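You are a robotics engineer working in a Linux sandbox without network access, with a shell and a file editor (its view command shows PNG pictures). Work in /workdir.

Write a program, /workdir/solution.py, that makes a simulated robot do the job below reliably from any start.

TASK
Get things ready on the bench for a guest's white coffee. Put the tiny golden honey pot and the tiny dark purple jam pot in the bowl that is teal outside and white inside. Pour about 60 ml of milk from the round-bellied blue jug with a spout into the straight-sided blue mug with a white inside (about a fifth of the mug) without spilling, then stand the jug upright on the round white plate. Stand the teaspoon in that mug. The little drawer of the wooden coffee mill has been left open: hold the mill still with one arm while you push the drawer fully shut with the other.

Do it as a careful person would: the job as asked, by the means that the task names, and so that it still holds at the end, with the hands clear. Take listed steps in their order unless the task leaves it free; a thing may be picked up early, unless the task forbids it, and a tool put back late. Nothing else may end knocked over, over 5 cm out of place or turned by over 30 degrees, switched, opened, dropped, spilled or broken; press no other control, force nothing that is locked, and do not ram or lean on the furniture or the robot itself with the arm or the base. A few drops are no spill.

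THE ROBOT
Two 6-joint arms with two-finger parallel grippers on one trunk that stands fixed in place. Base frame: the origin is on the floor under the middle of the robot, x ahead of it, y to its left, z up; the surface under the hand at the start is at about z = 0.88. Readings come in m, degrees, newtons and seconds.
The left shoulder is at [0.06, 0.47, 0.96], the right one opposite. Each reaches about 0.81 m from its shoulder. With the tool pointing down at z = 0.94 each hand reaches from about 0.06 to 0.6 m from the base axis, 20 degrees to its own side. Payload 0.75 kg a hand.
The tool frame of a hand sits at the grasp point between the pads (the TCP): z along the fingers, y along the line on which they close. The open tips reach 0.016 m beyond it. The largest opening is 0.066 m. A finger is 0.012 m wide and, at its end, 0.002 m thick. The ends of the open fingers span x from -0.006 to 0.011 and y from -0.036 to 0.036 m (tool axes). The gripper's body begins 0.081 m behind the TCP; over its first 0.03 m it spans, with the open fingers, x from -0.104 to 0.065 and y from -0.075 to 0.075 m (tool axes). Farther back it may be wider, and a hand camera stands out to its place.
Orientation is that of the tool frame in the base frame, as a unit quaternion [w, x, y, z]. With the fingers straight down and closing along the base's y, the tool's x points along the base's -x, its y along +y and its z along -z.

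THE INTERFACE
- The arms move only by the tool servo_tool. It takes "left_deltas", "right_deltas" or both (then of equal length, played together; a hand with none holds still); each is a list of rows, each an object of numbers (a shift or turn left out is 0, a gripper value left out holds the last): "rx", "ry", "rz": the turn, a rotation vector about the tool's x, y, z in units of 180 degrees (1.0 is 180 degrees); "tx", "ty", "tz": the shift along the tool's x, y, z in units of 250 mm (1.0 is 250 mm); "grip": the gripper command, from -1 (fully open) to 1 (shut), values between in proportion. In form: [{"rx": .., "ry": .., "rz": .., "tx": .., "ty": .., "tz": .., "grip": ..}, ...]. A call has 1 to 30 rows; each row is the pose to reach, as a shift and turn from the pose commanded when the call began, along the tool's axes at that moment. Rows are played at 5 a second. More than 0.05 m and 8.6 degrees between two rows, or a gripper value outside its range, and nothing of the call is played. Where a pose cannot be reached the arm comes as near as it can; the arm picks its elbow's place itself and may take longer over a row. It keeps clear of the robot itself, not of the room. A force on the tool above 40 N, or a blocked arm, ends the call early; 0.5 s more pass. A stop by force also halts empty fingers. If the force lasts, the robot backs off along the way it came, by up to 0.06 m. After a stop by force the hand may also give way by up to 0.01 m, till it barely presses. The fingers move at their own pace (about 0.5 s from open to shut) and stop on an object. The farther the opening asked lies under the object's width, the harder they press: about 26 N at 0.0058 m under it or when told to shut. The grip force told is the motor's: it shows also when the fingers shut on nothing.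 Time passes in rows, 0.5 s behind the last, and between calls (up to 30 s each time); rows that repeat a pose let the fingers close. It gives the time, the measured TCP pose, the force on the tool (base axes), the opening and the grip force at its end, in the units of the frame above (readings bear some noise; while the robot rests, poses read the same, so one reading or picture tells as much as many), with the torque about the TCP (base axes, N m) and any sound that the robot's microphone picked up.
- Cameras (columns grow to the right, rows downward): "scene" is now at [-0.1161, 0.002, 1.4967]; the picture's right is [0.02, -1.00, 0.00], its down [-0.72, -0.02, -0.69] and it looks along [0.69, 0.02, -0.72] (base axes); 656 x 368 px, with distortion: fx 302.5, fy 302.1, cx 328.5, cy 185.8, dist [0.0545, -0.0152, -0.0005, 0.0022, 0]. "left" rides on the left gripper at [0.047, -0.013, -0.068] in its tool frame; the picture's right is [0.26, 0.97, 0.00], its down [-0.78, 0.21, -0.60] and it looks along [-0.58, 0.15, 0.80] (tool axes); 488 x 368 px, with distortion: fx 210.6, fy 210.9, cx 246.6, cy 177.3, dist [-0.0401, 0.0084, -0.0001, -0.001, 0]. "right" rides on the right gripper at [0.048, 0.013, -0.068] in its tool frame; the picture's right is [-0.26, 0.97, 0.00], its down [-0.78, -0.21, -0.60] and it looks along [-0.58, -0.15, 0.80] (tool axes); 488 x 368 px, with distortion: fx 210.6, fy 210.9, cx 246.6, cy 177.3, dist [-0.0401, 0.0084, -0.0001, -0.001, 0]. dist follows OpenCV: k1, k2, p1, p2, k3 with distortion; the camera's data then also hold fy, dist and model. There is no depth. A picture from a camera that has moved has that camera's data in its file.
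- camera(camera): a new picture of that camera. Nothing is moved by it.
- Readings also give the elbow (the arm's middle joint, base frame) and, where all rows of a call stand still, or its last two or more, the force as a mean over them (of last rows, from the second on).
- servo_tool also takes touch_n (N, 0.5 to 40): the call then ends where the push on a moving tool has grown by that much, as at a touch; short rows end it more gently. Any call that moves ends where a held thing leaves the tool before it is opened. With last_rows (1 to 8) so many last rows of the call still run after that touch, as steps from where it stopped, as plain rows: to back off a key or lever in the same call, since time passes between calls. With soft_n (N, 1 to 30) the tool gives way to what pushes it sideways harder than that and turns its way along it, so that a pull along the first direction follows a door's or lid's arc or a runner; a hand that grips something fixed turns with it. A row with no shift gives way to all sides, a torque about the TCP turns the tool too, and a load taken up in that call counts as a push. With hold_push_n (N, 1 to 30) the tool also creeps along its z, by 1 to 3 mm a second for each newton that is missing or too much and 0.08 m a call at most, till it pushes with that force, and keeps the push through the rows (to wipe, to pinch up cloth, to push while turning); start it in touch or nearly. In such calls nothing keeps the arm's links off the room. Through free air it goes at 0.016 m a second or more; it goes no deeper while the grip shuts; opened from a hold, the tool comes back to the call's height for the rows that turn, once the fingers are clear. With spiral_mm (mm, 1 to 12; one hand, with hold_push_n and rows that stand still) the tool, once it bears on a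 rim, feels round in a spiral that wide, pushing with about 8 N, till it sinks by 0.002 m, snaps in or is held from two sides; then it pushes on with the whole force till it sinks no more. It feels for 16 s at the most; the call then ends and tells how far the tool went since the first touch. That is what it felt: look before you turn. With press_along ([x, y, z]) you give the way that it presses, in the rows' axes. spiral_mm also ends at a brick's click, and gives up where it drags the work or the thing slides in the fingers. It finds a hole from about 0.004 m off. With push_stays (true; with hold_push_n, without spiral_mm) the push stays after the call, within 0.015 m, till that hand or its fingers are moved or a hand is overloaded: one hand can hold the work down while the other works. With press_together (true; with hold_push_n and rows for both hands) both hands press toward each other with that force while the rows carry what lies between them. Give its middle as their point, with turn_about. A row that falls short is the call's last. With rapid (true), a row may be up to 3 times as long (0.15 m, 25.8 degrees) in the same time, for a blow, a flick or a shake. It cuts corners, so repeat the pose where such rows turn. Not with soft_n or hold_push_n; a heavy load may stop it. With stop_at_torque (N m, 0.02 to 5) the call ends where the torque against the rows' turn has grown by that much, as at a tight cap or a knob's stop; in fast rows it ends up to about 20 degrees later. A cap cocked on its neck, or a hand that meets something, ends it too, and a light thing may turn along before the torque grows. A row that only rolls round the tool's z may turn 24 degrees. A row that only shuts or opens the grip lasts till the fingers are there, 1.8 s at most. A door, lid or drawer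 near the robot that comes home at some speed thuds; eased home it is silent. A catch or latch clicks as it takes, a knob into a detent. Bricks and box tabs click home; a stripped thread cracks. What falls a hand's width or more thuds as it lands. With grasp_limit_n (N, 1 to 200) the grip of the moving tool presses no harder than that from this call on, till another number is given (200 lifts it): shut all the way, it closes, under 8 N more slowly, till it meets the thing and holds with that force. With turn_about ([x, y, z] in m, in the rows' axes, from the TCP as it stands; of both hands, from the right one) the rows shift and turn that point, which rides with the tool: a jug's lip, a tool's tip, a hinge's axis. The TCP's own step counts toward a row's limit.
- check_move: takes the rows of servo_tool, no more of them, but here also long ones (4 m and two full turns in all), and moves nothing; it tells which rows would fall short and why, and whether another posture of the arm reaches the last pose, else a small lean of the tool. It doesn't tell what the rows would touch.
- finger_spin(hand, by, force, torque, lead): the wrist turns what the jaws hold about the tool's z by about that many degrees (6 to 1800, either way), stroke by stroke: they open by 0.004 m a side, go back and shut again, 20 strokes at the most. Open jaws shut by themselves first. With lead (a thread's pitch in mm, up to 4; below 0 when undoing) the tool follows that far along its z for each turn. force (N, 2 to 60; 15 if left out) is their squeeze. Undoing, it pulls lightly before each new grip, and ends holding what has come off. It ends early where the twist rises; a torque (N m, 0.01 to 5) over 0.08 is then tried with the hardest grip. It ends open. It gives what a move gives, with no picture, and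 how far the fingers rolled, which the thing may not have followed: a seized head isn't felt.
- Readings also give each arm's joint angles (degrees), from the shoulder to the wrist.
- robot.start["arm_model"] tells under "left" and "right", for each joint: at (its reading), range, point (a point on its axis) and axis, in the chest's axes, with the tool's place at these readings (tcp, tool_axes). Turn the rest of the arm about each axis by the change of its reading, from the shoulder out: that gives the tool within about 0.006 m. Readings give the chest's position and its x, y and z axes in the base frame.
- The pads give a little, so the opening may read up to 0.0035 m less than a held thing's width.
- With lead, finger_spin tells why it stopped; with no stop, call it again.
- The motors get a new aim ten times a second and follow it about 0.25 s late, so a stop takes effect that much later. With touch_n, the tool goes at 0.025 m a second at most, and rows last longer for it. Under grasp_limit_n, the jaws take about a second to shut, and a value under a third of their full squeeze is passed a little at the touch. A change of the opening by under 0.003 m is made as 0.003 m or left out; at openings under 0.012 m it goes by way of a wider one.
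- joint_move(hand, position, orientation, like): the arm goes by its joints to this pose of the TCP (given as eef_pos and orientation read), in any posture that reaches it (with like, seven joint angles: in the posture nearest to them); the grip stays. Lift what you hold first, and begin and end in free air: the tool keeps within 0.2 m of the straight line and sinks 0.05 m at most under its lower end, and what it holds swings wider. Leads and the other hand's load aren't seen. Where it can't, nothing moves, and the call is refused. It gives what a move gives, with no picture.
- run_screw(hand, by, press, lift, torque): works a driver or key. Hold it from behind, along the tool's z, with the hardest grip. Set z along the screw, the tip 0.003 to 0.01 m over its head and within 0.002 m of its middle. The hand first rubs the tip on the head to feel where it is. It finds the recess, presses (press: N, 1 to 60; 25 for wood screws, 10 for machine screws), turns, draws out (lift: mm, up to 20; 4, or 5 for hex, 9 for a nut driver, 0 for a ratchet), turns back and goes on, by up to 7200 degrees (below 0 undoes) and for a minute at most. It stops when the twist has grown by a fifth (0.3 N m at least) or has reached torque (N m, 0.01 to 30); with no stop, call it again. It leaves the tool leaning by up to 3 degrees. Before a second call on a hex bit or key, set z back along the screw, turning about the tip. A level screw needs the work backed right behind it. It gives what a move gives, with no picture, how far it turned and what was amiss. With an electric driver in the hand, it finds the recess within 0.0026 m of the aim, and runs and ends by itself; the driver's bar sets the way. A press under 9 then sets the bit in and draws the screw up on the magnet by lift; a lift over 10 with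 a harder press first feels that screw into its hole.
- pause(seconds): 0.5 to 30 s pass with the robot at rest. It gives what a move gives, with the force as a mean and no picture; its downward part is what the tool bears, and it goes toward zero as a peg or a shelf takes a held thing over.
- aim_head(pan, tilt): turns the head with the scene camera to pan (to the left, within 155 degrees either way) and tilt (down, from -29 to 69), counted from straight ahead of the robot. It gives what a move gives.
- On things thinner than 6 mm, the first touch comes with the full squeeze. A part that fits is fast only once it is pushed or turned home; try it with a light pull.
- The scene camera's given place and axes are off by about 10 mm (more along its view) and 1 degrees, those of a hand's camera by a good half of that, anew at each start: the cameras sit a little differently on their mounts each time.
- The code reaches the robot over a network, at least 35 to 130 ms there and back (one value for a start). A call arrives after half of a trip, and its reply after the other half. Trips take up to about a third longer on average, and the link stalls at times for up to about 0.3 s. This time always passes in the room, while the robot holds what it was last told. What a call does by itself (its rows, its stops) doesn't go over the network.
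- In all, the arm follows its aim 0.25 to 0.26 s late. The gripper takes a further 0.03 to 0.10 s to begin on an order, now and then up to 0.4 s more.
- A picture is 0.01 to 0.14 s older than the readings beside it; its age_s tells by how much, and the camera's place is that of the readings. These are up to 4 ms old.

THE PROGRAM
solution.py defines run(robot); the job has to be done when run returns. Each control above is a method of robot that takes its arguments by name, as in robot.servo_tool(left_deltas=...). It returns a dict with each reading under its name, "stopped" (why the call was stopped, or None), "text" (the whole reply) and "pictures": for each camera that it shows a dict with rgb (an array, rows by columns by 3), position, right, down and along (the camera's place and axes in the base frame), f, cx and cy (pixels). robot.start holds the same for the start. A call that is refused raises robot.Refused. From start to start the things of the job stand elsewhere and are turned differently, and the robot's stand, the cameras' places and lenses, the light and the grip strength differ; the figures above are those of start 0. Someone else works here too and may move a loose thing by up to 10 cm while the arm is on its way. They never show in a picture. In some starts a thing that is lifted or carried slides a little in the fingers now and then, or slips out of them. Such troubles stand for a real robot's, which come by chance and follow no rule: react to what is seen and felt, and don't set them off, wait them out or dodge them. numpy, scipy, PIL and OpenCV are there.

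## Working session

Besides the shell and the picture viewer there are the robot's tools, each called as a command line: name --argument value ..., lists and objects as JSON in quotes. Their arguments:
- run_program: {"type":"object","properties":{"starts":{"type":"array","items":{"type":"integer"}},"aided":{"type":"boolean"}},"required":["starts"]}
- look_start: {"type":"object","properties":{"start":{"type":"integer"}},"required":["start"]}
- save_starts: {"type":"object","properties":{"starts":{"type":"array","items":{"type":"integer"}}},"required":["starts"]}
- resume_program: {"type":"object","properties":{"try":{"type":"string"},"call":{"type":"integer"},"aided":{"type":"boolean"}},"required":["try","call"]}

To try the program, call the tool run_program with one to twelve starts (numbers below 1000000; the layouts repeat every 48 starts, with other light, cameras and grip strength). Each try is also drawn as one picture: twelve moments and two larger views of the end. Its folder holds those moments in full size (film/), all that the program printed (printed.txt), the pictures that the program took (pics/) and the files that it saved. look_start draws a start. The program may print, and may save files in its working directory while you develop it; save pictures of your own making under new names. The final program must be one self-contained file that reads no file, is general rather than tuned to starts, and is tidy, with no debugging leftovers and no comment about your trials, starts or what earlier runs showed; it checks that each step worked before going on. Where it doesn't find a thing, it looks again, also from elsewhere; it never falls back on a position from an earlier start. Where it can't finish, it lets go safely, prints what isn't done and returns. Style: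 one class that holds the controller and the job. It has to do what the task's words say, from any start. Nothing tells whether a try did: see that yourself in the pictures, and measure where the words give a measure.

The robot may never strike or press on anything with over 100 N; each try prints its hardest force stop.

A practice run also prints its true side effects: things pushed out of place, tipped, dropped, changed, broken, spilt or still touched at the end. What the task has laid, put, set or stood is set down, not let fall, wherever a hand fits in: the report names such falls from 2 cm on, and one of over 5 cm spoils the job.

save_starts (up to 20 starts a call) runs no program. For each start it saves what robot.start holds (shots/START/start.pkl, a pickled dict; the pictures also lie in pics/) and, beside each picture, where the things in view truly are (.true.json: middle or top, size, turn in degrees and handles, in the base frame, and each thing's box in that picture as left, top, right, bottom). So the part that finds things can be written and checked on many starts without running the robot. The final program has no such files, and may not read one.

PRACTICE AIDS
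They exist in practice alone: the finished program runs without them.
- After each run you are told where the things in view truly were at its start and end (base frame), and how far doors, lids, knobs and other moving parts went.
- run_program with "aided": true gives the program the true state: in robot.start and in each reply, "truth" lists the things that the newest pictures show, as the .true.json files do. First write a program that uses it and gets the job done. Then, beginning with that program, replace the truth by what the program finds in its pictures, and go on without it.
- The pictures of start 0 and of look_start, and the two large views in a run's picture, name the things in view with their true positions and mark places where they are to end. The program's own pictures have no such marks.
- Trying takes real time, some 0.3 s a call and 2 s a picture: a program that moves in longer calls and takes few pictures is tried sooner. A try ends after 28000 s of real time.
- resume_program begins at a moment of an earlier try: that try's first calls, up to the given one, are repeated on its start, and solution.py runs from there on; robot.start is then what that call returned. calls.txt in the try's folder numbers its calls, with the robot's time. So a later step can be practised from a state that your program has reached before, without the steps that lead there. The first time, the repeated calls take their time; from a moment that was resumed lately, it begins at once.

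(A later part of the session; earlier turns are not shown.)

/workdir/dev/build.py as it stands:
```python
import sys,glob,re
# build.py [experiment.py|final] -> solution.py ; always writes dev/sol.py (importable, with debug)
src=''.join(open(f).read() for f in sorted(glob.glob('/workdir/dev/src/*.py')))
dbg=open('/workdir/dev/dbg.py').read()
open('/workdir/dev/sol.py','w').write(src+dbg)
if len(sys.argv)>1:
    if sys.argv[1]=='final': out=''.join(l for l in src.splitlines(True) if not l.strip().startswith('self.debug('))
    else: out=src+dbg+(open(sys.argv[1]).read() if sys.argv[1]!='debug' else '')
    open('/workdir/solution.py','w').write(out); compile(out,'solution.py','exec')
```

run_program --starts '[274,275,276,277,278,279,280,281,282,283,284,285]'

```text
start 274: the program ran to its end; ended at 235 s after 212 calls; force stops 0; side effects: none; picture: runs/054_start274/film.png
truly, at the start (base frame, m): small honey pot middle [0.365, 0.298, 0.9], turned -118.0 degrees; bowl top [0.386, 0.442, 0.887], turned -90.0 degrees; small jam pot middle [0.379, 0.139, 0.9], turned -87.0 degrees; milk jug middle [0.282, 0.028, 0.93], turned -148.0 degrees; blue mug middle [0.366, -0.12, 0.924], turned -1.0 degrees; plate top [0.36, -0.31, 0.885], turned 0.0 degrees; coffee mill middle [0.509, 0.068, 0.978], turned -99.0 degrees; coffee mill drawer middle [0.44, 0.08, 0.921], slid to 0.0595 (shut 0.0, open 0.075); teaspoon middle [0.27, -0.15, 0.887], turned -90.0 degrees; mug top [0.347, -0.12, 0.886], turned -1.0 degrees; coffee mill crank middle [0.499, 0.009, 1.101], turned to 0.0 degrees (shut 0.0, open 360.0); plate middle [0.36, -0.31, 0.891], turned 0.0 degrees; lettuce leaf middle [0.527, -0.128, 0.894], turned -92.0 degrees; orange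 half middle [0.531, 0.238, 0.912], turned 8.0 degrees; lettuce leaf middle [0.528, -0.22, 0.894], turned -89.0 degrees; orange half middle [0.529, 0.321, 0.912], turned -67.0 degrees
truly, at the end (base frame, m): small honey pot middle [0.373, 0.457, 0.908], turned -101.0 degrees; bowl top [0.386, 0.442, 0.887], turned -90.0 degrees; small jam pot middle [0.401, 0.429, 0.908], turned -70.0 degrees; milk jug middle [0.348, -0.299, 0.935], turned 135.0 degrees; blue mug middle [0.366, -0.12, 0.924], turned -1.0 degrees; plate top [0.36, -0.31, 0.885], turned 0.0 degrees; coffee mill middle [0.51, 0.075, 0.978], turned -94.0 degrees; coffee mill drawer middle [0.5, 0.076, 0.921], slid to 0.0 (shut 0.0, open 0.075); teaspoon middle [0.321, -0.12, 0.953], turned -7.0 degrees; plate middle [0.36, -0.31, 0.891], turned 0.0 degrees; teal breakfast bowl middle [0.386, 0.442, 0.911], turned -90.0 degrees; orange half middle [0.529, 0.321, 0.912], turned -67.0 degrees; orange half middle [0.53, 0.403, 0.912], turned 58.0 degrees; lettuce leaf middle [0.529, -0.313, 0.893], turned -90.0 degrees; orange half middle [0.531, 0.238, 0.912], turned 8.0 degrees; lettuce leaf middle [0.528, -0.22, 0.894], turned -89.0 degrees
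truly, parts that move: coffee mill drawer slides from 0 (shut) to 75 (open) mm: 59.5 at the start, -0 to 60.4 on the way, 0 at the end; coffee mill crank turns from 0 (shut) to 360 (open) degrees: 0 at the start, 0 to 1 on the way, 1 at the end
The mug holds about 59 ml of milk.
All done.

start 275: the program ran to its end; ended at 249 s after 213 calls; force stops 0; side effects: none; picture: runs/054_start275/film.png
truly, at the start (base frame, m): small honey pot middle [0.288, 0.202, 0.9], turned -91.0 degrees; bowl top [0.408, 0.495, 0.887], turned 79.0 degrees; small jam pot middle [0.398, 0.285, 0.9], turned -171.0 degrees; milk jug middle [0.316, 0.061, 0.93], turned -96.0 degrees; blue mug middle [0.436, -0.124, 0.924], turned 62.0 degrees; plate top [0.394, -0.38, 0.885], turned -85.0 degrees; coffee mill middle [0.548, 0.113, 0.978], turned -117.0 degrees; coffee mill drawer middle [0.485, 0.145, 0.921], slid to 0.06 (shut 0.0, open 0.075); teaspoon middle [0.32, -0.1, 0.887], turned -90.0 degrees; mug top [0.427, -0.14, 0.886], turned 62.0 degrees; coffee mill crank middle [0.521, 0.059, 1.101], turned to 0.0 degrees (shut 0.0, open 360.0); plate middle [0.394, -0.38, 0.891], turned -85.0 degrees; orange half middle [0.581, 0.288, 0.912], turned 8.0 degrees; teal breakfast bowl middle [0.408, 0.495, 0.911], turned 79.0 degrees; orange half middle [0.579, 0.371, 0.912], turned -67.0 degrees; lettuce leaf middle [0.579, -0.263, 0.893], turned -90.0 degrees
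truly, at the end (base frame, m): small honey pot middle [0.394, 0.509, 0.908], turned -15.0 degrees; bowl top [0.408, 0.495, 0.887], turned 80.0 degrees; small jam pot middle [0.423, 0.481, 0.909], turned -159.0 degrees; milk jug middle [0.413, -0.392, 0.935], turned -44.0 degrees; blue mug middle [0.436, -0.124, 0.924], turned 62.0 degrees; plate top [0.394, -0.38, 0.885], turned -85.0 degrees; coffee mill middle [0.547, 0.113, 0.978], turned -117.0 degrees; coffee mill drawer middle [0.537, 0.118, 0.921], slid to 0.0 (shut 0.0, open 0.075); teaspoon middle [0.44, -0.161, 0.952], turned 114.0 degrees; mug top [0.427, -0.14, 0.886], turned 62.0 degrees; plate middle [0.394, -0.38, 0.891], turned -85.0 degrees; teal breakfast bowl middle [0.408, 0.495, 0.911], turned 80.0 degrees; coffee mill crank middle [0.518, 0.06, 1.101], turned to 1.3 degrees (shut 0.0, open 360.0); orange half middle [0.579, 0.371, 0.912], turned -67.0 degrees; orange half middle [0.581, 0.288, 0.912], turned 8.0 degrees; orange half middle [0.58, 0.453, 0.912], turned 58.0 degrees
truly, parts that move: coffee mill drawer slides from 0 (shut) to 75 (open) mm: 60 at the start, -0 to 60.4 on the way, 0 at the end; coffee mill crank turns from 0 (shut) to 360 (open) degrees: 0 at the start, 0 to 1.3 on the way, 1.3 at the end
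The mug holds about 63 ml of milk.
All done.

start 276: the program ran to its end; ended at 291 s after 251 calls; force stops 0; side effects: none; picture: runs/054_start276/film.png
truly, at the start (base frame, m): small honey pot middle [0.408, 0.088, 0.9], turned -71.0 degrees; bowl top [0.492, 0.313, 0.887], turned 88.0 degrees; small jam pot middle [0.498, 0.172, 0.9], turned 101.0 degrees; milk jug middle [0.428, -0.02, 0.93], turned 0.0 degrees; blue mug middle [0.461, -0.13, 0.924], turned 180.0 degrees; plate top [0.416, -0.392, 0.885], turned -94.0 degrees; coffee mill middle [0.55, 0.06, 0.978], turned -90.0 degrees; coffee mill drawer middle [0.479, 0.06, 0.921], slid to 0.06 (shut 0.0, open 0.075); teaspoon middle [0.37, -0.15, 0.887], turned -90.0 degrees; coffee mill crank middle [0.55, 0.0, 1.101], turned to 0.0 degrees (shut 0.0, open 360.0); teal breakfast bowl middle [0.492, 0.313, 0.911], turned 88.0 degrees; plate middle [0.416, -0.392, 0.891], turned -94.0 degrees
truly, at the end (base frame, m): small honey pot middle [0.512, 0.314, 0.908], turned -43.0 degrees; bowl top [0.492, 0.313, 0.887], turned 88.0 degrees; small jam pot middle [0.471, 0.312, 0.91], turned 43.0 degrees; milk jug middle [0.434, -0.406, 0.935], turned -46.0 degrees; blue mug middle [0.461, -0.13, 0.924], turned -180.0 degrees; plate top [0.416, -0.392, 0.885], turned -95.0 degrees; coffee mill middle [0.553, 0.061, 0.978], turned -88.0 degrees; coffee mill drawer middle [0.542, 0.06, 0.921], slid to 0.0 (shut 0.0, open 0.075); teaspoon middle [0.453, -0.134, 0.954], turned -3.0 degrees; mug top [0.48, -0.13, 0.886], turned -180.0 degrees; plate middle [0.416, -0.392, 0.891], turned -95.0 degrees; teal breakfast bowl middle [0.492, 0.313, 0.911], turned 88.0 degrees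; orange half middle [0.629, 0.321, 0.912], turned -67.0 degrees; orange half middle [0.63, 0.403, 0.912], turned 58.0 degrees
truly, parts that move: coffee mill drawer slides from 0 (shut) to 75 (open) mm: 60 at the start, -0 to 60 on the way, 0 at the end; coffee mill crank turns from 0 (shut) to 360 (open) degrees: 0 at the start, 0 to 0 on the way, 0 at the end
The mug holds about 56 ml of milk.
All done.

start 277: the program ran to its end; ended at 269 s after 219 calls; force stops 0; side effects: none; picture: runs/054_start277/film.png
truly, at the start (base frame, m): small honey pot middle [0.462, 0.137, 0.9], turned 35.0 degrees; bowl top [0.332, 0.402, 0.887], turned 99.0 degrees; small jam pot middle [0.467, 0.228, 0.9], turned -75.0 degrees; milk jug middle [0.321, 0.067, 0.93], turned 137.0 degrees; blue mug middle [0.406, -0.096, 0.924], turned 2.0 degrees; plate top [0.41, -0.26, 0.885], turned 0.0 degrees; coffee mill middle [0.637, 0.122, 0.978], turned -110.0 degrees; coffee mill drawer middle [0.57, 0.146, 0.921], slid to 0.06 (shut 0.0, open 0.075); teaspoon middle [0.32, -0.1, 0.887], turned -90.0 degrees; mug top [0.387, -0.097, 0.886], turned 2.0 degrees; teal breakfast bowl middle [0.332, 0.402, 0.911], turned 99.0 degrees; plate middle [0.41, -0.26, 0.891], turned 0.0 degrees; coffee mill crank middle [0.616, 0.065, 1.101], turned to 0.0 degrees (shut 0.0, open 360.0); orange half middle [0.581, 0.288, 0.912], turned 8.0 degrees; orange half middle [0.579, 0.371, 0.912], turned -67.0 degrees; lettuce leaf middle [0.579, -0.263, 0.893], turned -90.0 degrees
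truly, at the end (base frame, m): small honey pot middle [0.346, 0.415, 0.907], turned 51.0 degrees; bowl top [0.332, 0.402, 0.887], turned 99.0 degrees; small jam pot middle [0.316, 0.387, 0.91], turned -35.0 degrees; milk jug middle [0.4, -0.247, 0.935], turned 135.0 degrees; blue mug middle [0.406, -0.096, 0.924], turned 2.0 degrees; plate top [0.41, -0.26, 0.885], turned 0.0 degrees; coffee mill middle [0.64, 0.12, 0.978], turned -111.0 degrees; coffee mill drawer middle [0.63, 0.124, 0.921], slid to 0.0 (shut 0.0, open 0.075); teaspoon middle [0.382, -0.072, 0.951], turned -86.0 degrees; mug top [0.387, -0.097, 0.886], turned 2.0 degrees; teal breakfast bowl middle [0.332, 0.402, 0.911], turned 99.0 degrees; plate middle [0.41, -0.26, 0.891], turned 0.0 degrees; orange half middle [0.579, 0.371, 0.912], turned -67.0 degrees; orange half middle [0.581, 0.288, 0.912], turned 8.0 degrees; orange half middle [0.58, 0.453, 0.912], turned 58.0 degrees; lettuce leaf middle [0.579, -0.263, 0.893], turned -90.0 degrees
truly, parts that move: coffee mill drawer slides from 0 (shut) to 75 (open) mm: 60 at the start, -0 to 60 on the way, 0 at the end; coffee mill crank turns from 0 (shut) to 360 (open) degrees: 0 at the start, 0 to 0 on the way, -0 at the end
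The mug holds about 56 ml of milk.
All done.

start 278: the program ran to its end; ended at 251 s after 227 calls; force stops 7, the hardest at 47 N; side effects: none; picture: runs/054_start278/film.png
truly, at the start (base frame, m): small honey pot middle [0.372, 0.237, 0.9], turned 100.0 degrees; bowl top [0.459, 0.448, 0.887], turned -128.0 degrees; small jam pot middle [0.491, 0.173, 0.9], turned 163.0 degrees; milk jug middle [0.372, 0.065, 0.93], turned -18.0 degrees; blue mug middle [0.461, -0.13, 0.924], turned 180.0 degrees; plate top [0.424, -0.353, 0.885], turned 175.0 degrees; coffee mill middle [0.55, 0.06, 0.978], turned -90.0 degrees; coffee mill drawer middle [0.479, 0.06, 0.921], slid to 0.06 (shut 0.0, open 0.075); teaspoon middle [0.37, -0.15, 0.887], turned -90.0 degrees; mug top [0.48, -0.13, 0.886], turned 180.0 degrees; coffee mill crank middle [0.55, 0.0, 1.101], turned to 0.0 degrees (shut 0.0, open 360.0); plate middle [0.424, -0.353, 0.891], turned 175.0 degrees; teal breakfast bowl middle [0.459, 0.448, 0.911], turned -128.0 degrees; orange half middle [0.631, 0.238, 0.912], turned 8.0 degrees; orange half middle [0.629, 0.321, 0.912], turned -67.0 degrees
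truly, at the end (base frame, m): small honey pot middle [0.445, 0.461, 0.908], turned 148.0 degrees; bowl top [0.459, 0.447, 0.887], turned -127.0 degrees; small jam pot middle [0.476, 0.433, 0.91], turned -120.0 degrees; milk jug middle [0.372, 0.065, 0.93], turned -18.0 degrees; blue mug middle [0.517, -0.165, 0.924], turned -177.0 degrees; plate top [0.424, -0.353, 0.885], turned 175.0 degrees; coffee mill middle [0.55, 0.06, 0.978], turned -90.0 degrees; coffee mill drawer middle [0.479, 0.06, 0.921], slid to 0.06 (shut 0.0, open 0.075); teaspoon middle [0.359, -0.151, 0.887], turned -90.0 degrees; mug top [0.536, -0.164, 0.886], turned -177.0 degrees; plate middle [0.424, -0.353, 0.891], turned 175.0 degrees; teal breakfast bowl middle [0.459, 0.447, 0.911], turned -127.0 degrees; lettuce leaf middle [0.629, -0.313, 0.893], turned -90.0 degrees; orange half middle [0.629, 0.321, 0.912], turned -67.0 degrees
truly, parts that move: coffee mill drawer slides from 0 (shut) to 75 (open) mm: 60 at the start, 60 to 60 on the way, 60 at the end; coffee mill crank turns from 0 (shut) to 360 (open) degrees: 0 at the start, 0 to 0 on the way, 0 at the end
At 56 s: the handles of the jug and the drawer are hooked into each other.
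At 56 s: the handles of the jug and the drawer are hooked into each other.
At 85 s: the right arm was stopped in row 1 (right hand): the force on the tool passed its limit at 46 N (the readings are from after the stop).
At 112 s: the right arm was stopped in row 1 (right hand): the force on the tool passed its limit at 40 N (the readings are from after the stop).
At 213 s: the right arm was stopped in row 3 (right hand): the force on the tool passed its limit at 40 N (the readings are from after the stop).
At 237 s: the right arm was stopped in row 1 (right hand): the force on the tool passed its limit at 47 N (the readings are from after the stop).
At 246 s: the handles of the jug and the drawer are hooked into each other.
Not done: pour the milk; stand the jug on the plate; stand the teaspoon in the mug; shut the mill's drawer.

start 279: the program ran to its end; ended at 290 s after 244 calls; force stops 0; side effects: none; picture: runs/054_start279/film.png
truly, at the start (base frame, m): small honey pot middle [0.319, 0.234, 0.9], turned 109.0 degrees; bowl top [0.314, 0.413, 0.887], turned 127.0 degrees; small jam pot middle [0.41, 0.19, 0.9], turned 10.0 degrees; milk jug middle [0.328, -0.02, 0.93], turned 0.0 degrees; blue mug middle [0.384, -0.154, 0.924], turned 101.0 degrees; plate top [0.34, -0.349, 0.885], turned 92.0 degrees; coffee mill middle [0.45, 0.06, 0.978], turned -90.0 degrees; coffee mill drawer middle [0.379, 0.06, 0.921], slid to 0.06 (shut 0.0, open 0.075); teaspoon middle [0.27, -0.15, 0.887], turned -90.0 degrees; mug top [0.387, -0.172, 0.886], turned 101.0 degrees; coffee mill crank middle [0.45, 0.0, 1.101], turned to 0.0 degrees (shut 0.0, open 360.0); plate middle [0.34, -0.349, 0.891], turned 92.0 degrees; lettuce leaf middle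 [0.527, -0.128, 0.894], turned -92.0 degrees; teal breakfast bowl middle [0.314, 0.413, 0.911], turned 127.0 degrees; orange half middle [0.531, 0.238, 0.912], turned 8.0 degrees; lettuce leaf middle [0.528, -0.22, 0.894], turned -89.0 degrees
truly, at the end (base frame, m): small honey pot middle [0.293, 0.413, 0.908], turned 165.0 degrees; bowl top [0.313, 0.413, 0.887], turned 127.0 degrees; small jam pot middle [0.333, 0.413, 0.908], turned 44.0 degrees; milk jug middle [0.361, -0.342, 0.935], turned 16.0 degrees; blue mug middle [0.384, -0.154, 0.924], turned 101.0 degrees; plate top [0.34, -0.349, 0.885], turned 92.0 degrees; coffee mill middle [0.444, 0.059, 0.978], turned -98.0 degrees; coffee mill drawer middle [0.433, 0.061, 0.921], slid to 0.0 (shut 0.0, open 0.075); teaspoon middle [0.361, -0.168, 0.952], turned -21.0 degrees; mug top [0.387, -0.172, 0.886], turned 101.0 degrees; teal breakfast bowl middle [0.313, 0.413, 0.911], turned 127.0 degrees; plate middle [0.34, -0.349, 0.891], turned 92.0 degrees; orange half middle [0.529, 0.321, 0.912], turned -67.0 degrees; orange half middle [0.53, 0.403, 0.912], turned 58.0 degrees; lettuce leaf middle [0.529, -0.313, 0.893], turned -90.0 degrees; orange half middle [0.531, 0.238, 0.912], turned 8.0 degrees
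truly, parts that move: coffee mill drawer slides from 0 (shut) to 75 (open) mm: 60 at the start, -0 to 60.4 on the way, 0 at the end; coffee mill crank turns from 0 (shut) to 360 (open) degrees: 0 at the start, 0 to 0.2 on the way, 0.2 at the end
The mug holds about 57 ml of milk.
All done.

start 280: the program ran to its end; ended at 384 s after 313 calls; force stops 0; side effects: none; picture: runs/054_start280/film.png
truly, at the start (base frame, m): small honey pot middle [0.295, 0.097, 0.9], turned 59.0 degrees; bowl top [0.337, 0.414, 0.887], turned -139.0 degrees; small jam pot middle [0.369, 0.236, 0.9], turned 50.0 degrees; milk jug middle [0.328, -0.02, 0.93], turned 0.0 degrees; blue mug middle [0.374, -0.113, 0.924], turned -177.0 degrees; plate top [0.341, -0.382, 0.885], turned 11.0 degrees; coffee mill middle [0.45, 0.06, 0.978], turned -90.0 degrees; coffee mill drawer middle [0.379, 0.06, 0.921], slid to 0.06 (shut 0.0, open 0.075); teaspoon middle [0.27, -0.15, 0.887], turned -90.0 degrees; coffee mill crank middle [0.45, 0.0, 1.101], turned to 0.0 degrees (shut 0.0, open 360.0); lettuce leaf middle [0.527, -0.128, 0.894], turned -92.0 degrees; orange half middle [0.531, 0.238, 0.912], turned 8.0 degrees; lettuce leaf middle [0.528, -0.22, 0.894], turned -89.0 degrees; plate middle [0.341, -0.382, 0.891], turned 11.0 degrees; teal breakfast bowl middle [0.337, 0.414, 0.911], turned -139.0 degrees; tray of washed lettuce middle [0.565, -0.22, 0.892], turned -90.0 degrees
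truly, at the end (base frame, m): small honey pot middle [0.35, 0.428, 0.908], turned 129.0 degrees; bowl top [0.337, 0.414, 0.887], turned -139.0 degrees; small jam pot middle [0.323, 0.397, 0.91], turned 41.0 degrees; milk jug middle [0.331, -0.394, 0.935], turned -134.0 degrees; blue mug middle [0.374, -0.113, 0.924], turned -177.0 degrees; plate top [0.341, -0.382, 0.885], turned 11.0 degrees; coffee mill middle [0.449, 0.06, 0.978], turned -91.0 degrees; coffee mill drawer middle [0.438, 0.06, 0.921], slid to 0.0 (shut 0.0, open 0.075); teaspoon middle [0.379, -0.133, 0.952], turned 71.0 degrees; mug top [0.393, -0.112, 0.886], turned -177.0 degrees; teal breakfast bowl middle [0.337, 0.414, 0.911], turned -139.0 degrees; plate middle [0.341, -0.382, 0.891], turned 11.0 degrees; orange half middle [0.529, 0.321, 0.912], turned -67.0 degrees; orange half middle [0.53, 0.403, 0.912], turned 58.0 degrees; lettuce leaf middle [0.529, -0.313, 0.893], turned -90.0 degrees; orange half middle [0.531, 0.238, 0.912], turned 8.0 degrees
truly, parts that move: coffee mill drawer slides from 0 (shut) to 75 (open) mm: 60 at the start, -0 to 60.1 on the way, 0 at the end; coffee mill crank turns from 0 (shut) to 360 (open) degrees: 0 at the start, 0 to 0.4 on the way, 0.4 at the end
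At 40 s: the jam is not where it was.
The mug holds about 57 ml of milk.
At 235 s: the jug has slid in the fingers.
All done.

start 281: the program ran to its end; ended at 302 s after 256 calls; force stops 0; side effects: none; picture: runs/054_start281/film.png
truly, at the start (base frame, m): small honey pot middle [0.288, 0.154, 0.9], turned 109.0 degrees; bowl top [0.358, 0.412, 0.887], turned -31.0 degrees; small jam pot middle [0.452, 0.248, 0.9], turned -34.0 degrees; milk jug middle [0.348, 0.047, 0.93], turned 98.0 degrees; blue mug middle [0.436, -0.085, 0.924], turned -169.0 degrees; plate top [0.41, -0.26, 0.885], turned 0.0 degrees; coffee mill middle [0.538, 0.095, 0.978], turned -69.0 degrees; coffee mill drawer middle [0.472, 0.07, 0.921], slid to 0.06 (shut 0.0, open 0.075); teaspoon middle [0.32, -0.1, 0.887], turned -90.0 degrees; coffee mill crank middle [0.559, 0.039, 1.101], turned to 0.0 degrees (shut 0.0, open 360.0); plate middle [0.41, -0.26, 0.891], turned 0.0 degrees; teal breakfast bowl middle [0.358, 0.412, 0.911], turned -31.0 degrees; lettuce leaf middle [0.577, -0.078, 0.894], turned -92.0 degrees; lettuce leaf middle [0.578, -0.17, 0.894], turned -89.0 degrees; orange half middle [0.581, 0.288, 0.912], turned 8.0 degrees; lettuce leaf middle [0.579, -0.263, 0.893], turned -90.0 degrees
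truly, at the end (base frame, m): small honey pot middle [0.372, 0.399, 0.907], turned 157.0 degrees; bowl top [0.358, 0.412, 0.887], turned -31.0 degrees; small jam pot middle [0.344, 0.428, 0.91], turned -45.0 degrees; milk jug middle [0.398, -0.253, 0.935], turned 151.0 degrees; blue mug middle [0.436, -0.085, 0.924], turned -169.0 degrees; plate top [0.41, -0.26, 0.885], turned 0.0 degrees; coffee mill middle [0.543, 0.098, 0.978], turned -63.0 degrees; coffee mill drawer middle [0.533, 0.093, 0.921], slid to 0.0 (shut 0.0, open 0.075); teaspoon middle [0.445, -0.104, 0.951], turned 64.0 degrees; mug top [0.454, -0.081, 0.886], turned -169.0 degrees; teal breakfast bowl middle [0.358, 0.412, 0.911], turned -31.0 degrees; plate middle [0.41, -0.26, 0.891], turned 0.0 degrees; orange half middle [0.579, 0.371, 0.912], turned -67.0 degrees; orange half middle [0.581, 0.288, 0.912], turned 8.0 degrees; orange half middle [0.58, 0.453, 0.912], turned 58.0 degrees; lettuce leaf middle [0.579, -0.263, 0.893], turned -90.0 degrees
truly, parts that move: coffee mill drawer slides from 0 (shut) to 75 (open) mm: 60 at the start, -0 to 60 on the way, 0 at the end; coffee mill crank turns from 0 (shut) to 360 (open) degrees: 0 at the start, -0.6 to 0 on the way, -0.6 at the end
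At 19 s: the honey is not where it was.
The mug holds about 61 ml of milk.
All done.

start 282: the program ran to its end; ended at 248 s after 211 calls; force stops 0; side effects: none; picture: runs/054_start282/film.png
truly, at the start (base frame, m): small honey pot middle [0.355, 0.187, 0.9], turned 73.0 degrees; bowl top [0.486, 0.419, 0.887], turned 179.0 degrees; small jam pot middle [0.467, 0.308, 0.9], turned 94.0 degrees; milk jug middle [0.358, 0.011, 0.93], turned -106.0 degrees; blue mug middle [0.461, -0.13, 0.924], turned 180.0 degrees; plate top [0.46, -0.31, 0.885], turned 0.0 degrees; coffee mill middle [0.591, 0.072, 0.978], turned -152.0 degrees; coffee mill drawer middle [0.558, 0.134, 0.921], slid to 0.06 (shut 0.0, open 0.075); teaspoon middle [0.37, -0.15, 0.887], turned -90.0 degrees; coffee mill crank middle [0.538, 0.044, 1.101], turned to 0.0 degrees (shut 0.0, open 360.0); plate middle [0.46, -0.31, 0.891], turned 0.0 degrees; teal breakfast bowl middle [0.486, 0.419, 0.911], turned 179.0 degrees; orange half middle [0.631, 0.238, 0.912], turned 8.0 degrees; orange half middle [0.629, 0.321, 0.912], turned -67.0 degrees
truly, at the end (base frame, m): small honey pot middle [0.487, 0.438, 0.907], turned 111.0 degrees; bowl top [0.486, 0.419, 0.887], turned 179.0 degrees; small jam pot middle [0.487, 0.397, 0.91], turned 123.0 degrees; milk jug middle [0.475, -0.322, 0.935], turned -44.0 degrees; blue mug middle [0.461, -0.13, 0.924], turned 180.0 degrees; plate top [0.46, -0.31, 0.885], turned 0.0 degrees; coffee mill middle [0.594, 0.07, 0.978], turned -152.0 degrees; coffee mill drawer middle [0.589, 0.08, 0.921], slid to 0.0 (shut 0.0, open 0.075); teaspoon middle [0.457, -0.118, 0.951], turned -26.0 degrees; mug top [0.48, -0.13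, 0.886], turned 180.0 degrees; plate middle [0.46, -0.31, 0.891], turned 0.0 degrees; teal breakfast bowl middle [0.486, 0.419, 0.911], turned 179.0 degrees; coffee mill crank middle [0.541, 0.042, 1.101], turned to -0.0 degrees (shut 0.0, open 360.0)
truly, parts that move: coffee mill drawer slides from 0 (shut) to 75 (open) mm: 60 at the start, -0 to 60 on the way, 0 at the end; coffee mill crank turns from 0 (shut) to 360 (open) degrees: 0 at the start, 0 to 0 on the way, -0 at the end
At 12 s: the honey is not where it was.
The mug holds about 57 ml of milk.
All done.

start 283: the program ran to its end; ended at 296 s after 237 calls; force stops 0; side effects: none; picture: runs/054_start283/film.png
truly, at the start (base frame, m): small honey pot middle [0.314, 0.173, 0.9], turned 82.0 degrees; bowl top [0.404, 0.428, 0.887], turned -160.0 degrees; small jam pot middle [0.488, 0.231, 0.9], turned -35.0 degrees; milk jug middle [0.378, 0.03, 0.93], turned 0.0 degrees; blue mug middle [0.438, -0.082, 0.924], turned -16.0 degrees; plate top [0.397, -0.305, 0.885], turned 93.0 degrees; coffee mill middle [0.567, 0.086, 0.978], turned -104.0 degrees; coffee mill drawer middle [0.498, 0.103, 0.921], slid to 0.06 (shut 0.0, open 0.075); teaspoon middle [0.32, -0.1, 0.887], turned -90.0 degrees; mug top [0.42, -0.077, 0.886], turned -16.0 degrees; coffee mill crank middle [0.553, 0.027, 1.101], turned to 0.0 degrees (shut 0.0, open 360.0); plate middle [0.397, -0.305, 0.891], turned 93.0 degrees; teal breakfast bowl middle [0.404, 0.428, 0.911], turned -160.0 degrees; lettuce leaf middle [0.579, -0.263, 0.893], turned -90.0 degrees
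truly, at the end (base frame, m): small honey pot middle [0.405, 0.409, 0.908], turned 110.0 degrees; bowl top [0.404, 0.429, 0.887], turned -161.0 degrees; small jam pot middle [0.402, 0.449, 0.908], turned 0.0 degrees; milk jug middle [0.388, -0.289, 0.935], turned 123.0 degrees; blue mug middle [0.438, -0.082, 0.924], turned -16.0 degrees; plate top [0.397, -0.305, 0.885], turned 93.0 degrees; coffee mill middle [0.57, 0.089, 0.978], turned -103.0 degrees; coffee mill drawer middle [0.559, 0.092, 0.921], slid to 0.0 (shut 0.0, open 0.075); teaspoon middle [0.416, -0.103, 0.952], turned 88.0 degrees; mug top [0.42, -0.077, 0.886], turned -16.0 degrees; teal breakfast bowl middle [0.404, 0.429, 0.911], turned -161.0 degrees; plate middle [0.397, -0.305, 0.891], turned 93.0 degrees; orange half middle [0.579, 0.371, 0.912], turned -67.0 degrees; orange half middle [0.581, 0.288, 0.912], turned 8.0 degrees; orange half middle [0.58, 0.453, 0.912], turned 58.0 degrees; lettuce leaf middle [0.579, -0.263, 0.893], turned -90.0 degrees
truly, parts that move: coffee mill drawer slides from 0 (shut) to 75 (open) mm: 60 at the start, -0 to 60.1 on the way, 0 at the end; coffee mill crank turns from 0 (shut) to 360 (open) degrees: 0 at the start, -0.4 to 0 on the way, -0.3 at the end
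The mug holds about 56 ml of milk.
All done.

start 284: the program ran to its end; ended at 254 s after 214 calls; force stops 0; side effects: none; picture: runs/054_start284/film.png
truly, at the start (base frame, m): small honey pot middle [0.332, 0.227, 0.9], turned -150.0 degrees; bowl top [0.395, 0.398, 0.887], turned 110.0 degrees; small jam pot middle [0.458, 0.221, 0.9], turned -142.0 degrees; milk jug middle [0.366, 0.082, 0.93], turned -96.0 degrees; blue mug middle [0.46, -0.092, 0.924], turned -5.0 degrees; plate top [0.41, -0.26, 0.885], turned 0.0 degrees; coffee mill middle [0.607, 0.107, 0.978], turned -116.0 degrees; coffee mill drawer middle [0.543, 0.138, 0.921], slid to 0.06 (shut 0.0, open 0.075); teaspoon middle [0.32, -0.1, 0.887], turned -90.0 degrees; mug top [0.441, -0.09, 0.886], turned -5.0 degrees; coffee mill crank middle [0.581, 0.053, 1.101], turned to 0.0 degrees (shut 0.0, open 360.0); plate middle [0.41, -0.26, 0.891], turned 0.0 degrees; teal breakfast bowl middle [0.395, 0.398, 0.911], turned 110.0 degrees; lettuce leaf middle [0.579, -0.263, 0.893], turned -90.0 degrees; orange half middle [0.581, 0.288, 0.912], turned 8.0 degrees
truly, at the end (base frame, m): small honey pot middle [0.382, 0.383, 0.908], turned -141.0 degrees; bowl top [0.395, 0.398, 0.887], turned 110.0 degrees; small jam pot middle [0.41, 0.414, 0.91], turned -33.0 degrees; milk jug middle [0.426, -0.272, 0.935], turned -45.0 degrees; blue mug middle [0.46, -0.092, 0.924], turned -5.0 degrees; plate top [0.41, -0.26, 0.885], turned 0.0 degrees; coffee mill middle [0.608, 0.105, 0.978], turned -118.0 degrees; coffee mill drawer middle [0.599, 0.11, 0.921], slid to 0.0 (shut 0.0, open 0.075); teaspoon middle [0.447, -0.115, 0.952], turned 104.0 degrees; mug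 top [0.441, -0.09, 0.886], turned -5.0 degrees; teal breakfast bowl middle [0.395, 0.398, 0.911], turned 110.0 degrees; plate middle [0.41, -0.26, 0.891], turned 0.0 degrees; orange half middle [0.579, 0.371, 0.912], turned -67.0 degrees; orange half middle [0.581, 0.288, 0.912], turned 8.0 degrees; orange half middle [0.58, 0.453, 0.912], turned 58.0 degrees; lettuce leaf middle [0.579, -0.263, 0.893], turned -90.0 degrees
truly, parts that move: coffee mill drawer slides from 0 (shut) to 75 (open) mm: 60 at the start, -0 to 60 on the way, 0 at the end; coffee mill crank turns from 0 (shut) to 360 (open) degrees: 0 at the start, 0 to 0 on the way, -0 at the end
At 15 s: the honey is not where it was.
The mug holds about 56 ml of milk.
All done.

start 285: the program ran to its end; ended at 250 s after 205 calls; force stops 0; side effects: none; picture: runs/054_start285/film.png
truly, at the start (base frame, m): small honey pot middle [0.385, 0.22, 0.9], turned -157.0 degrees; bowl top [0.337, 0.383, 0.887], turned 50.0 degrees; small jam pot middle [0.315, 0.187, 0.9], turned 153.0 degrees; milk jug middle [0.275, -0.098, 0.93], turned 135.0 degrees; blue mug middle [0.408, -0.241, 0.924], turned 6.0 degrees; plate top [0.36, -0.41, 0.885], turned 0.0 degrees; coffee mill middle [0.45, -0.04, 0.978], turned -90.0 degrees; coffee mill drawer middle [0.379, -0.04, 0.921], slid to 0.06 (shut 0.0, open 0.075); teaspoon middle [0.27, -0.25, 0.887], turned -90.0 degrees; mug top [0.389, -0.243, 0.886], turned 6.0 degrees; coffee mill crank middle [0.45, -0.1, 1.101], turned to 0.0 degrees (shut 0.0, open 360.0); teal breakfast bowl middle [0.337, 0.383, 0.911], turned 50.0 degrees; egg middle [0.529, 0.452, 0.91], turned 161.0 degrees; egg middle [0.544, 0.494, 0.91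], turned 95.0 degrees; plate middle [0.36, -0.41, 0.891], turned 0.0 degrees; lettuce leaf middle [0.527, -0.228, 0.894], turned -92.0 degrees
truly, at the end (base frame, m): small honey pot middle [0.336, 0.402, 0.908], turned -127.0 degrees; bowl top [0.337, 0.383, 0.887], turned 51.0 degrees; small jam pot middle [0.339, 0.362, 0.909], turned -172.0 degrees; milk jug middle [0.376, -0.42, 0.935], turned -30.0 degrees; blue mug middle [0.408, -0.241, 0.924], turned 6.0 degrees; plate top [0.36, -0.41, 0.885], turned 0.0 degrees; coffee mill middle [0.452, -0.039, 0.978], turned -88.0 degrees; coffee mill drawer middle [0.441, -0.039, 0.921], slid to 0.0 (shut 0.0, open 0.075); teaspoon middle [0.412, -0.255, 0.951], turned 133.0 degrees; mug top [0.389, -0.243, 0.886], turned 6.0 degrees; teal breakfast bowl middle [0.337, 0.383, 0.911], turned 51.0 degrees; plate middle [0.36, -0.41, 0.891], turned 0.0 degrees; coffee mill crank middle [0.454, -0.099, 1.101], turned to 0.0 degrees (shut 0.0, open 360.0); orange half middle [0.53, 0.303, 0.912], turned 58.0 degrees; egg middle [0.529, 0.452, 0.91], turned 161.0 degrees; lettuce leaf middle [0.528, -0.32, 0.894], turned -89.0 degrees
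truly, parts that move: coffee mill drawer slides from 0 (shut) to 75 (open) mm: 60 at the start, -0 to 60 on the way, 0 at the end; coffee mill crank turns from 0 (shut) to 360 (open) degrees: 0 at the start, 0 to 0.1 on the way, 0 at the end
The mug holds about 57 ml of milk.
All done.
```

```bash
cd /workdir; sed -n '60,175p' runs/054_start278/calls.txt | awk '{printf "%s:%s:%s  ", $1,$2,substr($4,1,5)}'; ls runs/054_start278/pics | grep png | tr '\n' ' '
```

```text
60:60.9:camer  61:61.0:camer  62:61.1:camer  63:62.4:camer  64:62.5:camer  65:62.6:camer  66:63.9:camer  67:64.0:camer  68:64.1:camer  69:65.3:camer  70:65.4:camer  71:65.5:camer  72:66.7:camer  73:66.8:camer  74:66.9:camer  75:74.1:servo  76:74.2:camer  77:75.1:servo  78:76.1:servo  79:76.9:servo  80:77.0:camer  81:78.2:servo  82:79.1:servo  83:79.9:servo  84:80.7:servo  85:80.8:camer  86:81.7:servo  87:82.5:servo  88:83.2:servo  89:84.2:servo  90:85.0:joint  91:85.8:servo  92:87.7:servo  93:92.9:servo  94:93.9:servo  95:94.0:camer  96:94.1:camer  97:94.2:camer  98:102.1:servo  99:102.8:servo  100:102.9:camer  101:103.8:servo  102:104.6:servo  103:105.7:servo  104:106.5:servo  105:107.7:servo  106:108.5:servo  107:108.5:camer  108:109.8:servo  109:110.6:servo  110:111.6:servo  111:112.4:joint  112:113.4:servo  113:115.4:servo  114:120.4:servo  115:121.4:servo  116:121.5:camer  117:121.6:camer  118:121.7:camer  119:128.4:servo  120:129.4:servo  121:130.4:servo  122:130.5:camer  123:131.5:servo  124:132.4:servo  125:133.1:servo  126:133.9:servo  127:134.0:camer  128:135.3:servo  129:136.1:servo  130:136.8:servo  131:137.6:servo  132:137.7:camer  133:138.8:servo  134:139.6:joint  135:140.6:servo  136:142.4:servo  137:147.8:servo  138:148.8:servo  139:148.9:camer  140:149.0:camer  141:149.1:camer  142:156.3:servo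  143:157.2:servo  144:157.3:camer  145:158.2:servo  146:159.1:servo  147:159.8:servo  148:160.9:servo  149:161.7:servo  150:162.7:servo  151:163.5:servo  152:163.6:camer  153:164.8:servo  154:165.6:servo  155:166.7:servo  156:167.5:joint  157:168.5:servo  158:170.5:servo  159:175.7:servo  160:176.5:servo  161:176.6:camer  162:176.7:camer  163:176.8:camer  164:183.2:servo  165:183.3:camer  166:184.2:servo  167:185.0:servo  168:186.0:servo  169:186.8:servo  170:186.8:camer  171:187.9:servo  172:188.7:servo  173:189.5:servo  174:190.3:servo  175:190.4:camer  000_left.png 000_right.png 000_scene.png 005_scene.png 006_left.png 007_right.png 010_left.png 015_left.png 019_left.png 022_left.png 025_left.png 028_left.png 033_left.png 034_scene.png 036_left.png 038_left.png 041_left.png 044_left.png 047_left.png 049_left.png 055_left.png 056_scene.png 059_scene.png 060_left.png 061_right.png 062_scene.png 063_left.png 064_right.png 065_scene.png 066_left.png 067_right.png 068_scene.png 069_left.png 070_right.png 071_scene.png 072_left.png 073_right.png 074_scene.png 075_left.png 076_right.png 077_scene.png 078_left.png 079_right.png 080_scene.png 081_left.png 082_right.png 085_right.png 089_right.png 095_right.png 107_scene.png 108_left.png 109_right.png 113_right.png 121_right.png 132_scene.png 133_left.png 134_right.png 139_right.png 144_right.png 150_right.png 158_scene.png 159_left.png 160_right.png 164_right.png 172_right.png 183_scene.png 184_left.png 185_right.png 187_right.png 193_right.png 198_right.png 206_scene.png 207_left.png 208_right.png 211_right.png 213_right.png 221_scene.png 222_left.png 223_right.png 226_right.png 228_right.png 234_right.png 242_scene.png 243_left.png 244_right.png 245_scene.png 246_left.png 247_right.png 248_scene.png 249_left.png 250_right.png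 251_scene.png 252_left.png 253_right.png 
```

View /workdir/runs/054_start278/film.png

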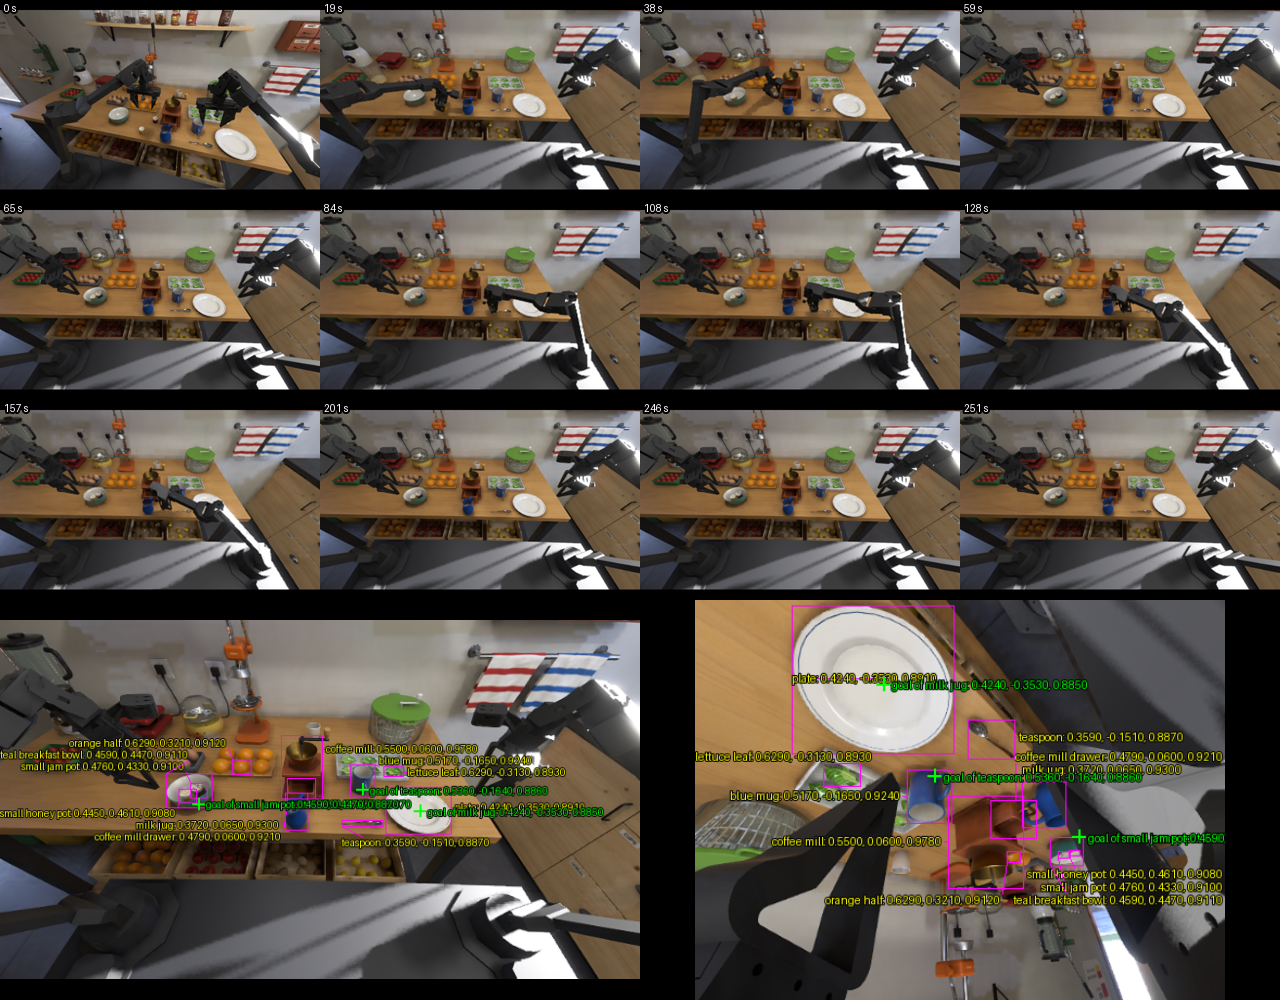

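```bash
cd /workdir/dev; python3 build.py debug; cat dbg.py | head -70
```

```text
import time, pickle
np.set_printoptions(suppress=True, linewidth=200)
VERBOSE = {"register", "note", "places", "settle", "clutter", "milk", "shot", "check"}
REC = []
LOG = [None]
def say(*a):
    if LOG[0] is None: print(*a)
    else: print(*a, file=LOG[0], flush=True)
SAVE = [True, 0]
def _overlay(self, view):
    im = cv2.resize(np.ascontiguousarray(view.lens["rgb"][:, :, ::-1]), None, fx=2, fy=2, interpolation=cv2.INTER_CUBIC)
    hulls = self.scenery(view, self.known())
    if view.camera in HANDS: hulls += self.finger_hulls(view, 1) + self.finger_hulls(view, -1)
    idx, pts, px, n = self.outline(view, hulls, self.screen(view, False))
    for i, p in zip(idx, px):
        im[int(p[1] * 2 + .5):int(p[1] * 2 + 2), int(p[0] * 2 + .5):int(p[0] * 2 + 2)] = (0, 255, 0) if hulls[i].name in view.seen or hulls[i].name == "fingers" else (0, 0, 255)
    return im
def _debug(self, kind, *a):
    if kind not in VERBOSE: return
    if kind == "register":
        view = a[0]; SAVE[1] += 1
        say(f"  [{SAVE[1]}] t={self.now['time']} cpu={time.process_time():.0f} {view.camera}", " ".join(f"{k}:{v:.2f}" for k, v in view.seen.items()), "GONE" if view.gone else "", *view.gone)
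        if SAVE[0]: cv2.imwrite(f"ov_{SAVE[1]:03d}_{view.camera}.jpg", _overlay(self, view))
    elif kind == "note": say(f" t={self.now['time']}", *a)
    elif kind == "milk":
        view, level, strength, clear = a
        say(f"  MILK [{SAVE[1]}] level {level/MM:.1f} ml {(level-MUG_FLOOR)*np.pi*MUG_RADIUS**2*1e6:.0f} strength {strength.max():.3f} lowest {6+clear.any(1).argmax()/2} clear {clear[34].mean():.2f} tilt {np.arccos(self.pose('jug')[2,2])/DEG:.1f}")
        REC.append(("milk", view.lens, view.pose, {n: self.pose(n) for n in self.known()}, self.misleading(view, "mug"))); pickle.dump(REC, open("rec.pkl", "wb"))
    elif kind == "shot":
        view = self.view(a[0]); view.seen = {}; SAVE[1] += 1; cv2.imwrite(f"ov_{SAVE[1]:03d}_shot_{a[1]}.jpg", _overlay(self, view))
        REC.append((a[1], view.lens, view.pose, {n: self.pose(n) for n in self.known()}, self.screen(view))); pickle.dump(REC, open("rec.pkl", "wb"))
    elif kind == "check":
        say(f"  CHECK [{SAVE[1]}] {a[1]} {a[2]:.3f}"); view = a[0]
        REC.append((a[1], view.lens, view.pose, {n: self.pose(n) for n in self.known()}, self.screen(view))); pickle.dump(REC, open("rec.pkl", "wb"))
    elif kind == "places": say("  places", *[f"{n}={(self.pose(n)[:2,3]*1e3).round()}/{heading_of(self.pose(n))/DEG:.0f}" for n in self.known()])
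    elif kind == "clutter":
        if SAVE[0]: cv2.imwrite("clutter.png", np.uint8(np.clip(self.clutter.gap * 3000, 0, 255))[::-1, ::-1])
    else: say("   ", kind, *[x.camera if isinstance(x, Record) else x for x in a])
CoffeeJob.debug = _debug

import copy
SNAP = []
_register = CoffeeJob.register
def _snap(self, view, names=None):
    if SAVE[0] and LOG[0] is not None:
        SNAP.append(dict(i=SAVE[1] + 1, n=getattr(self.robot, "n", 0), names=names, state=self.state.copy(), covariance=np.float32(self.covariance), camera=view.camera,
            given=view.given, lens={k: v for k, v in view.lens.items() if k != "rgb"}, bench=dict(self.bench_colour), gain=dict(self.gain),
            things={n: (t.pose, t.holder) for n, t in self.things.items()}, now={k: v for k, v in self.now.items() if k not in ("pictures", "text", "truth", "arm_model")}))
    return _register(self, view, names)
CoffeeJob.register = _snap

class Spy:
    def __init__(s, robot): s.rb = robot; s.start = robot.start; s.Refused = robot.Refused; s.n = 0; s.watch = None; s.rec = []
    def __getattr__(s, name):
        def call(**k):
            r = getattr(s.rb, name)(**k); s.n += 1; s.rec.append((name, k, r if name != "camera" else dict(r, pictures={c: {a: b for a, b in p.items() if a != "rgb"} for c, p in r["pictures"].items()})))
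            if name != "camera":
                h = k.get("hand") or ("left" if "left_deltas" in k else "right")
                odd = [l for l in r["text"].splitlines() if not l.startswith(("time", "left_", "right_", "chest", "head pan")) and "joints allow" not in l and "truth" not in l]
                say(f"      #{s.n} {name[:5]} {h[0]} n={len(k.get(h + '_deltas', []))} t={r['time']} p={r[h + '_eef_pos']} w={r[h + '_width']} g={r[h + '_gripper_force']} F={r[h + '_ft_force']} q={np.delete(r[h + '_joint angles'], 2).round().astype(int).tolist()}", r["stopped"] or "", *odd)
            if name != "camera" and "truth" in s.start and s.watch:
                T = s.rb.camera(camera="scene").get("truth", [])
                say("        TRUE", *[f"{t['name'][-6:]} {t.get('centre')} y{t.get('yaw')} t{t.get('tilt')}" if "now" not in t else f"{t['name'][-6:]} {t['now']}" for t in T if s.watch in t["name"]])
            return r
        return call

def run(robot):
    LOG[0] = open("log.txt", "w")
```

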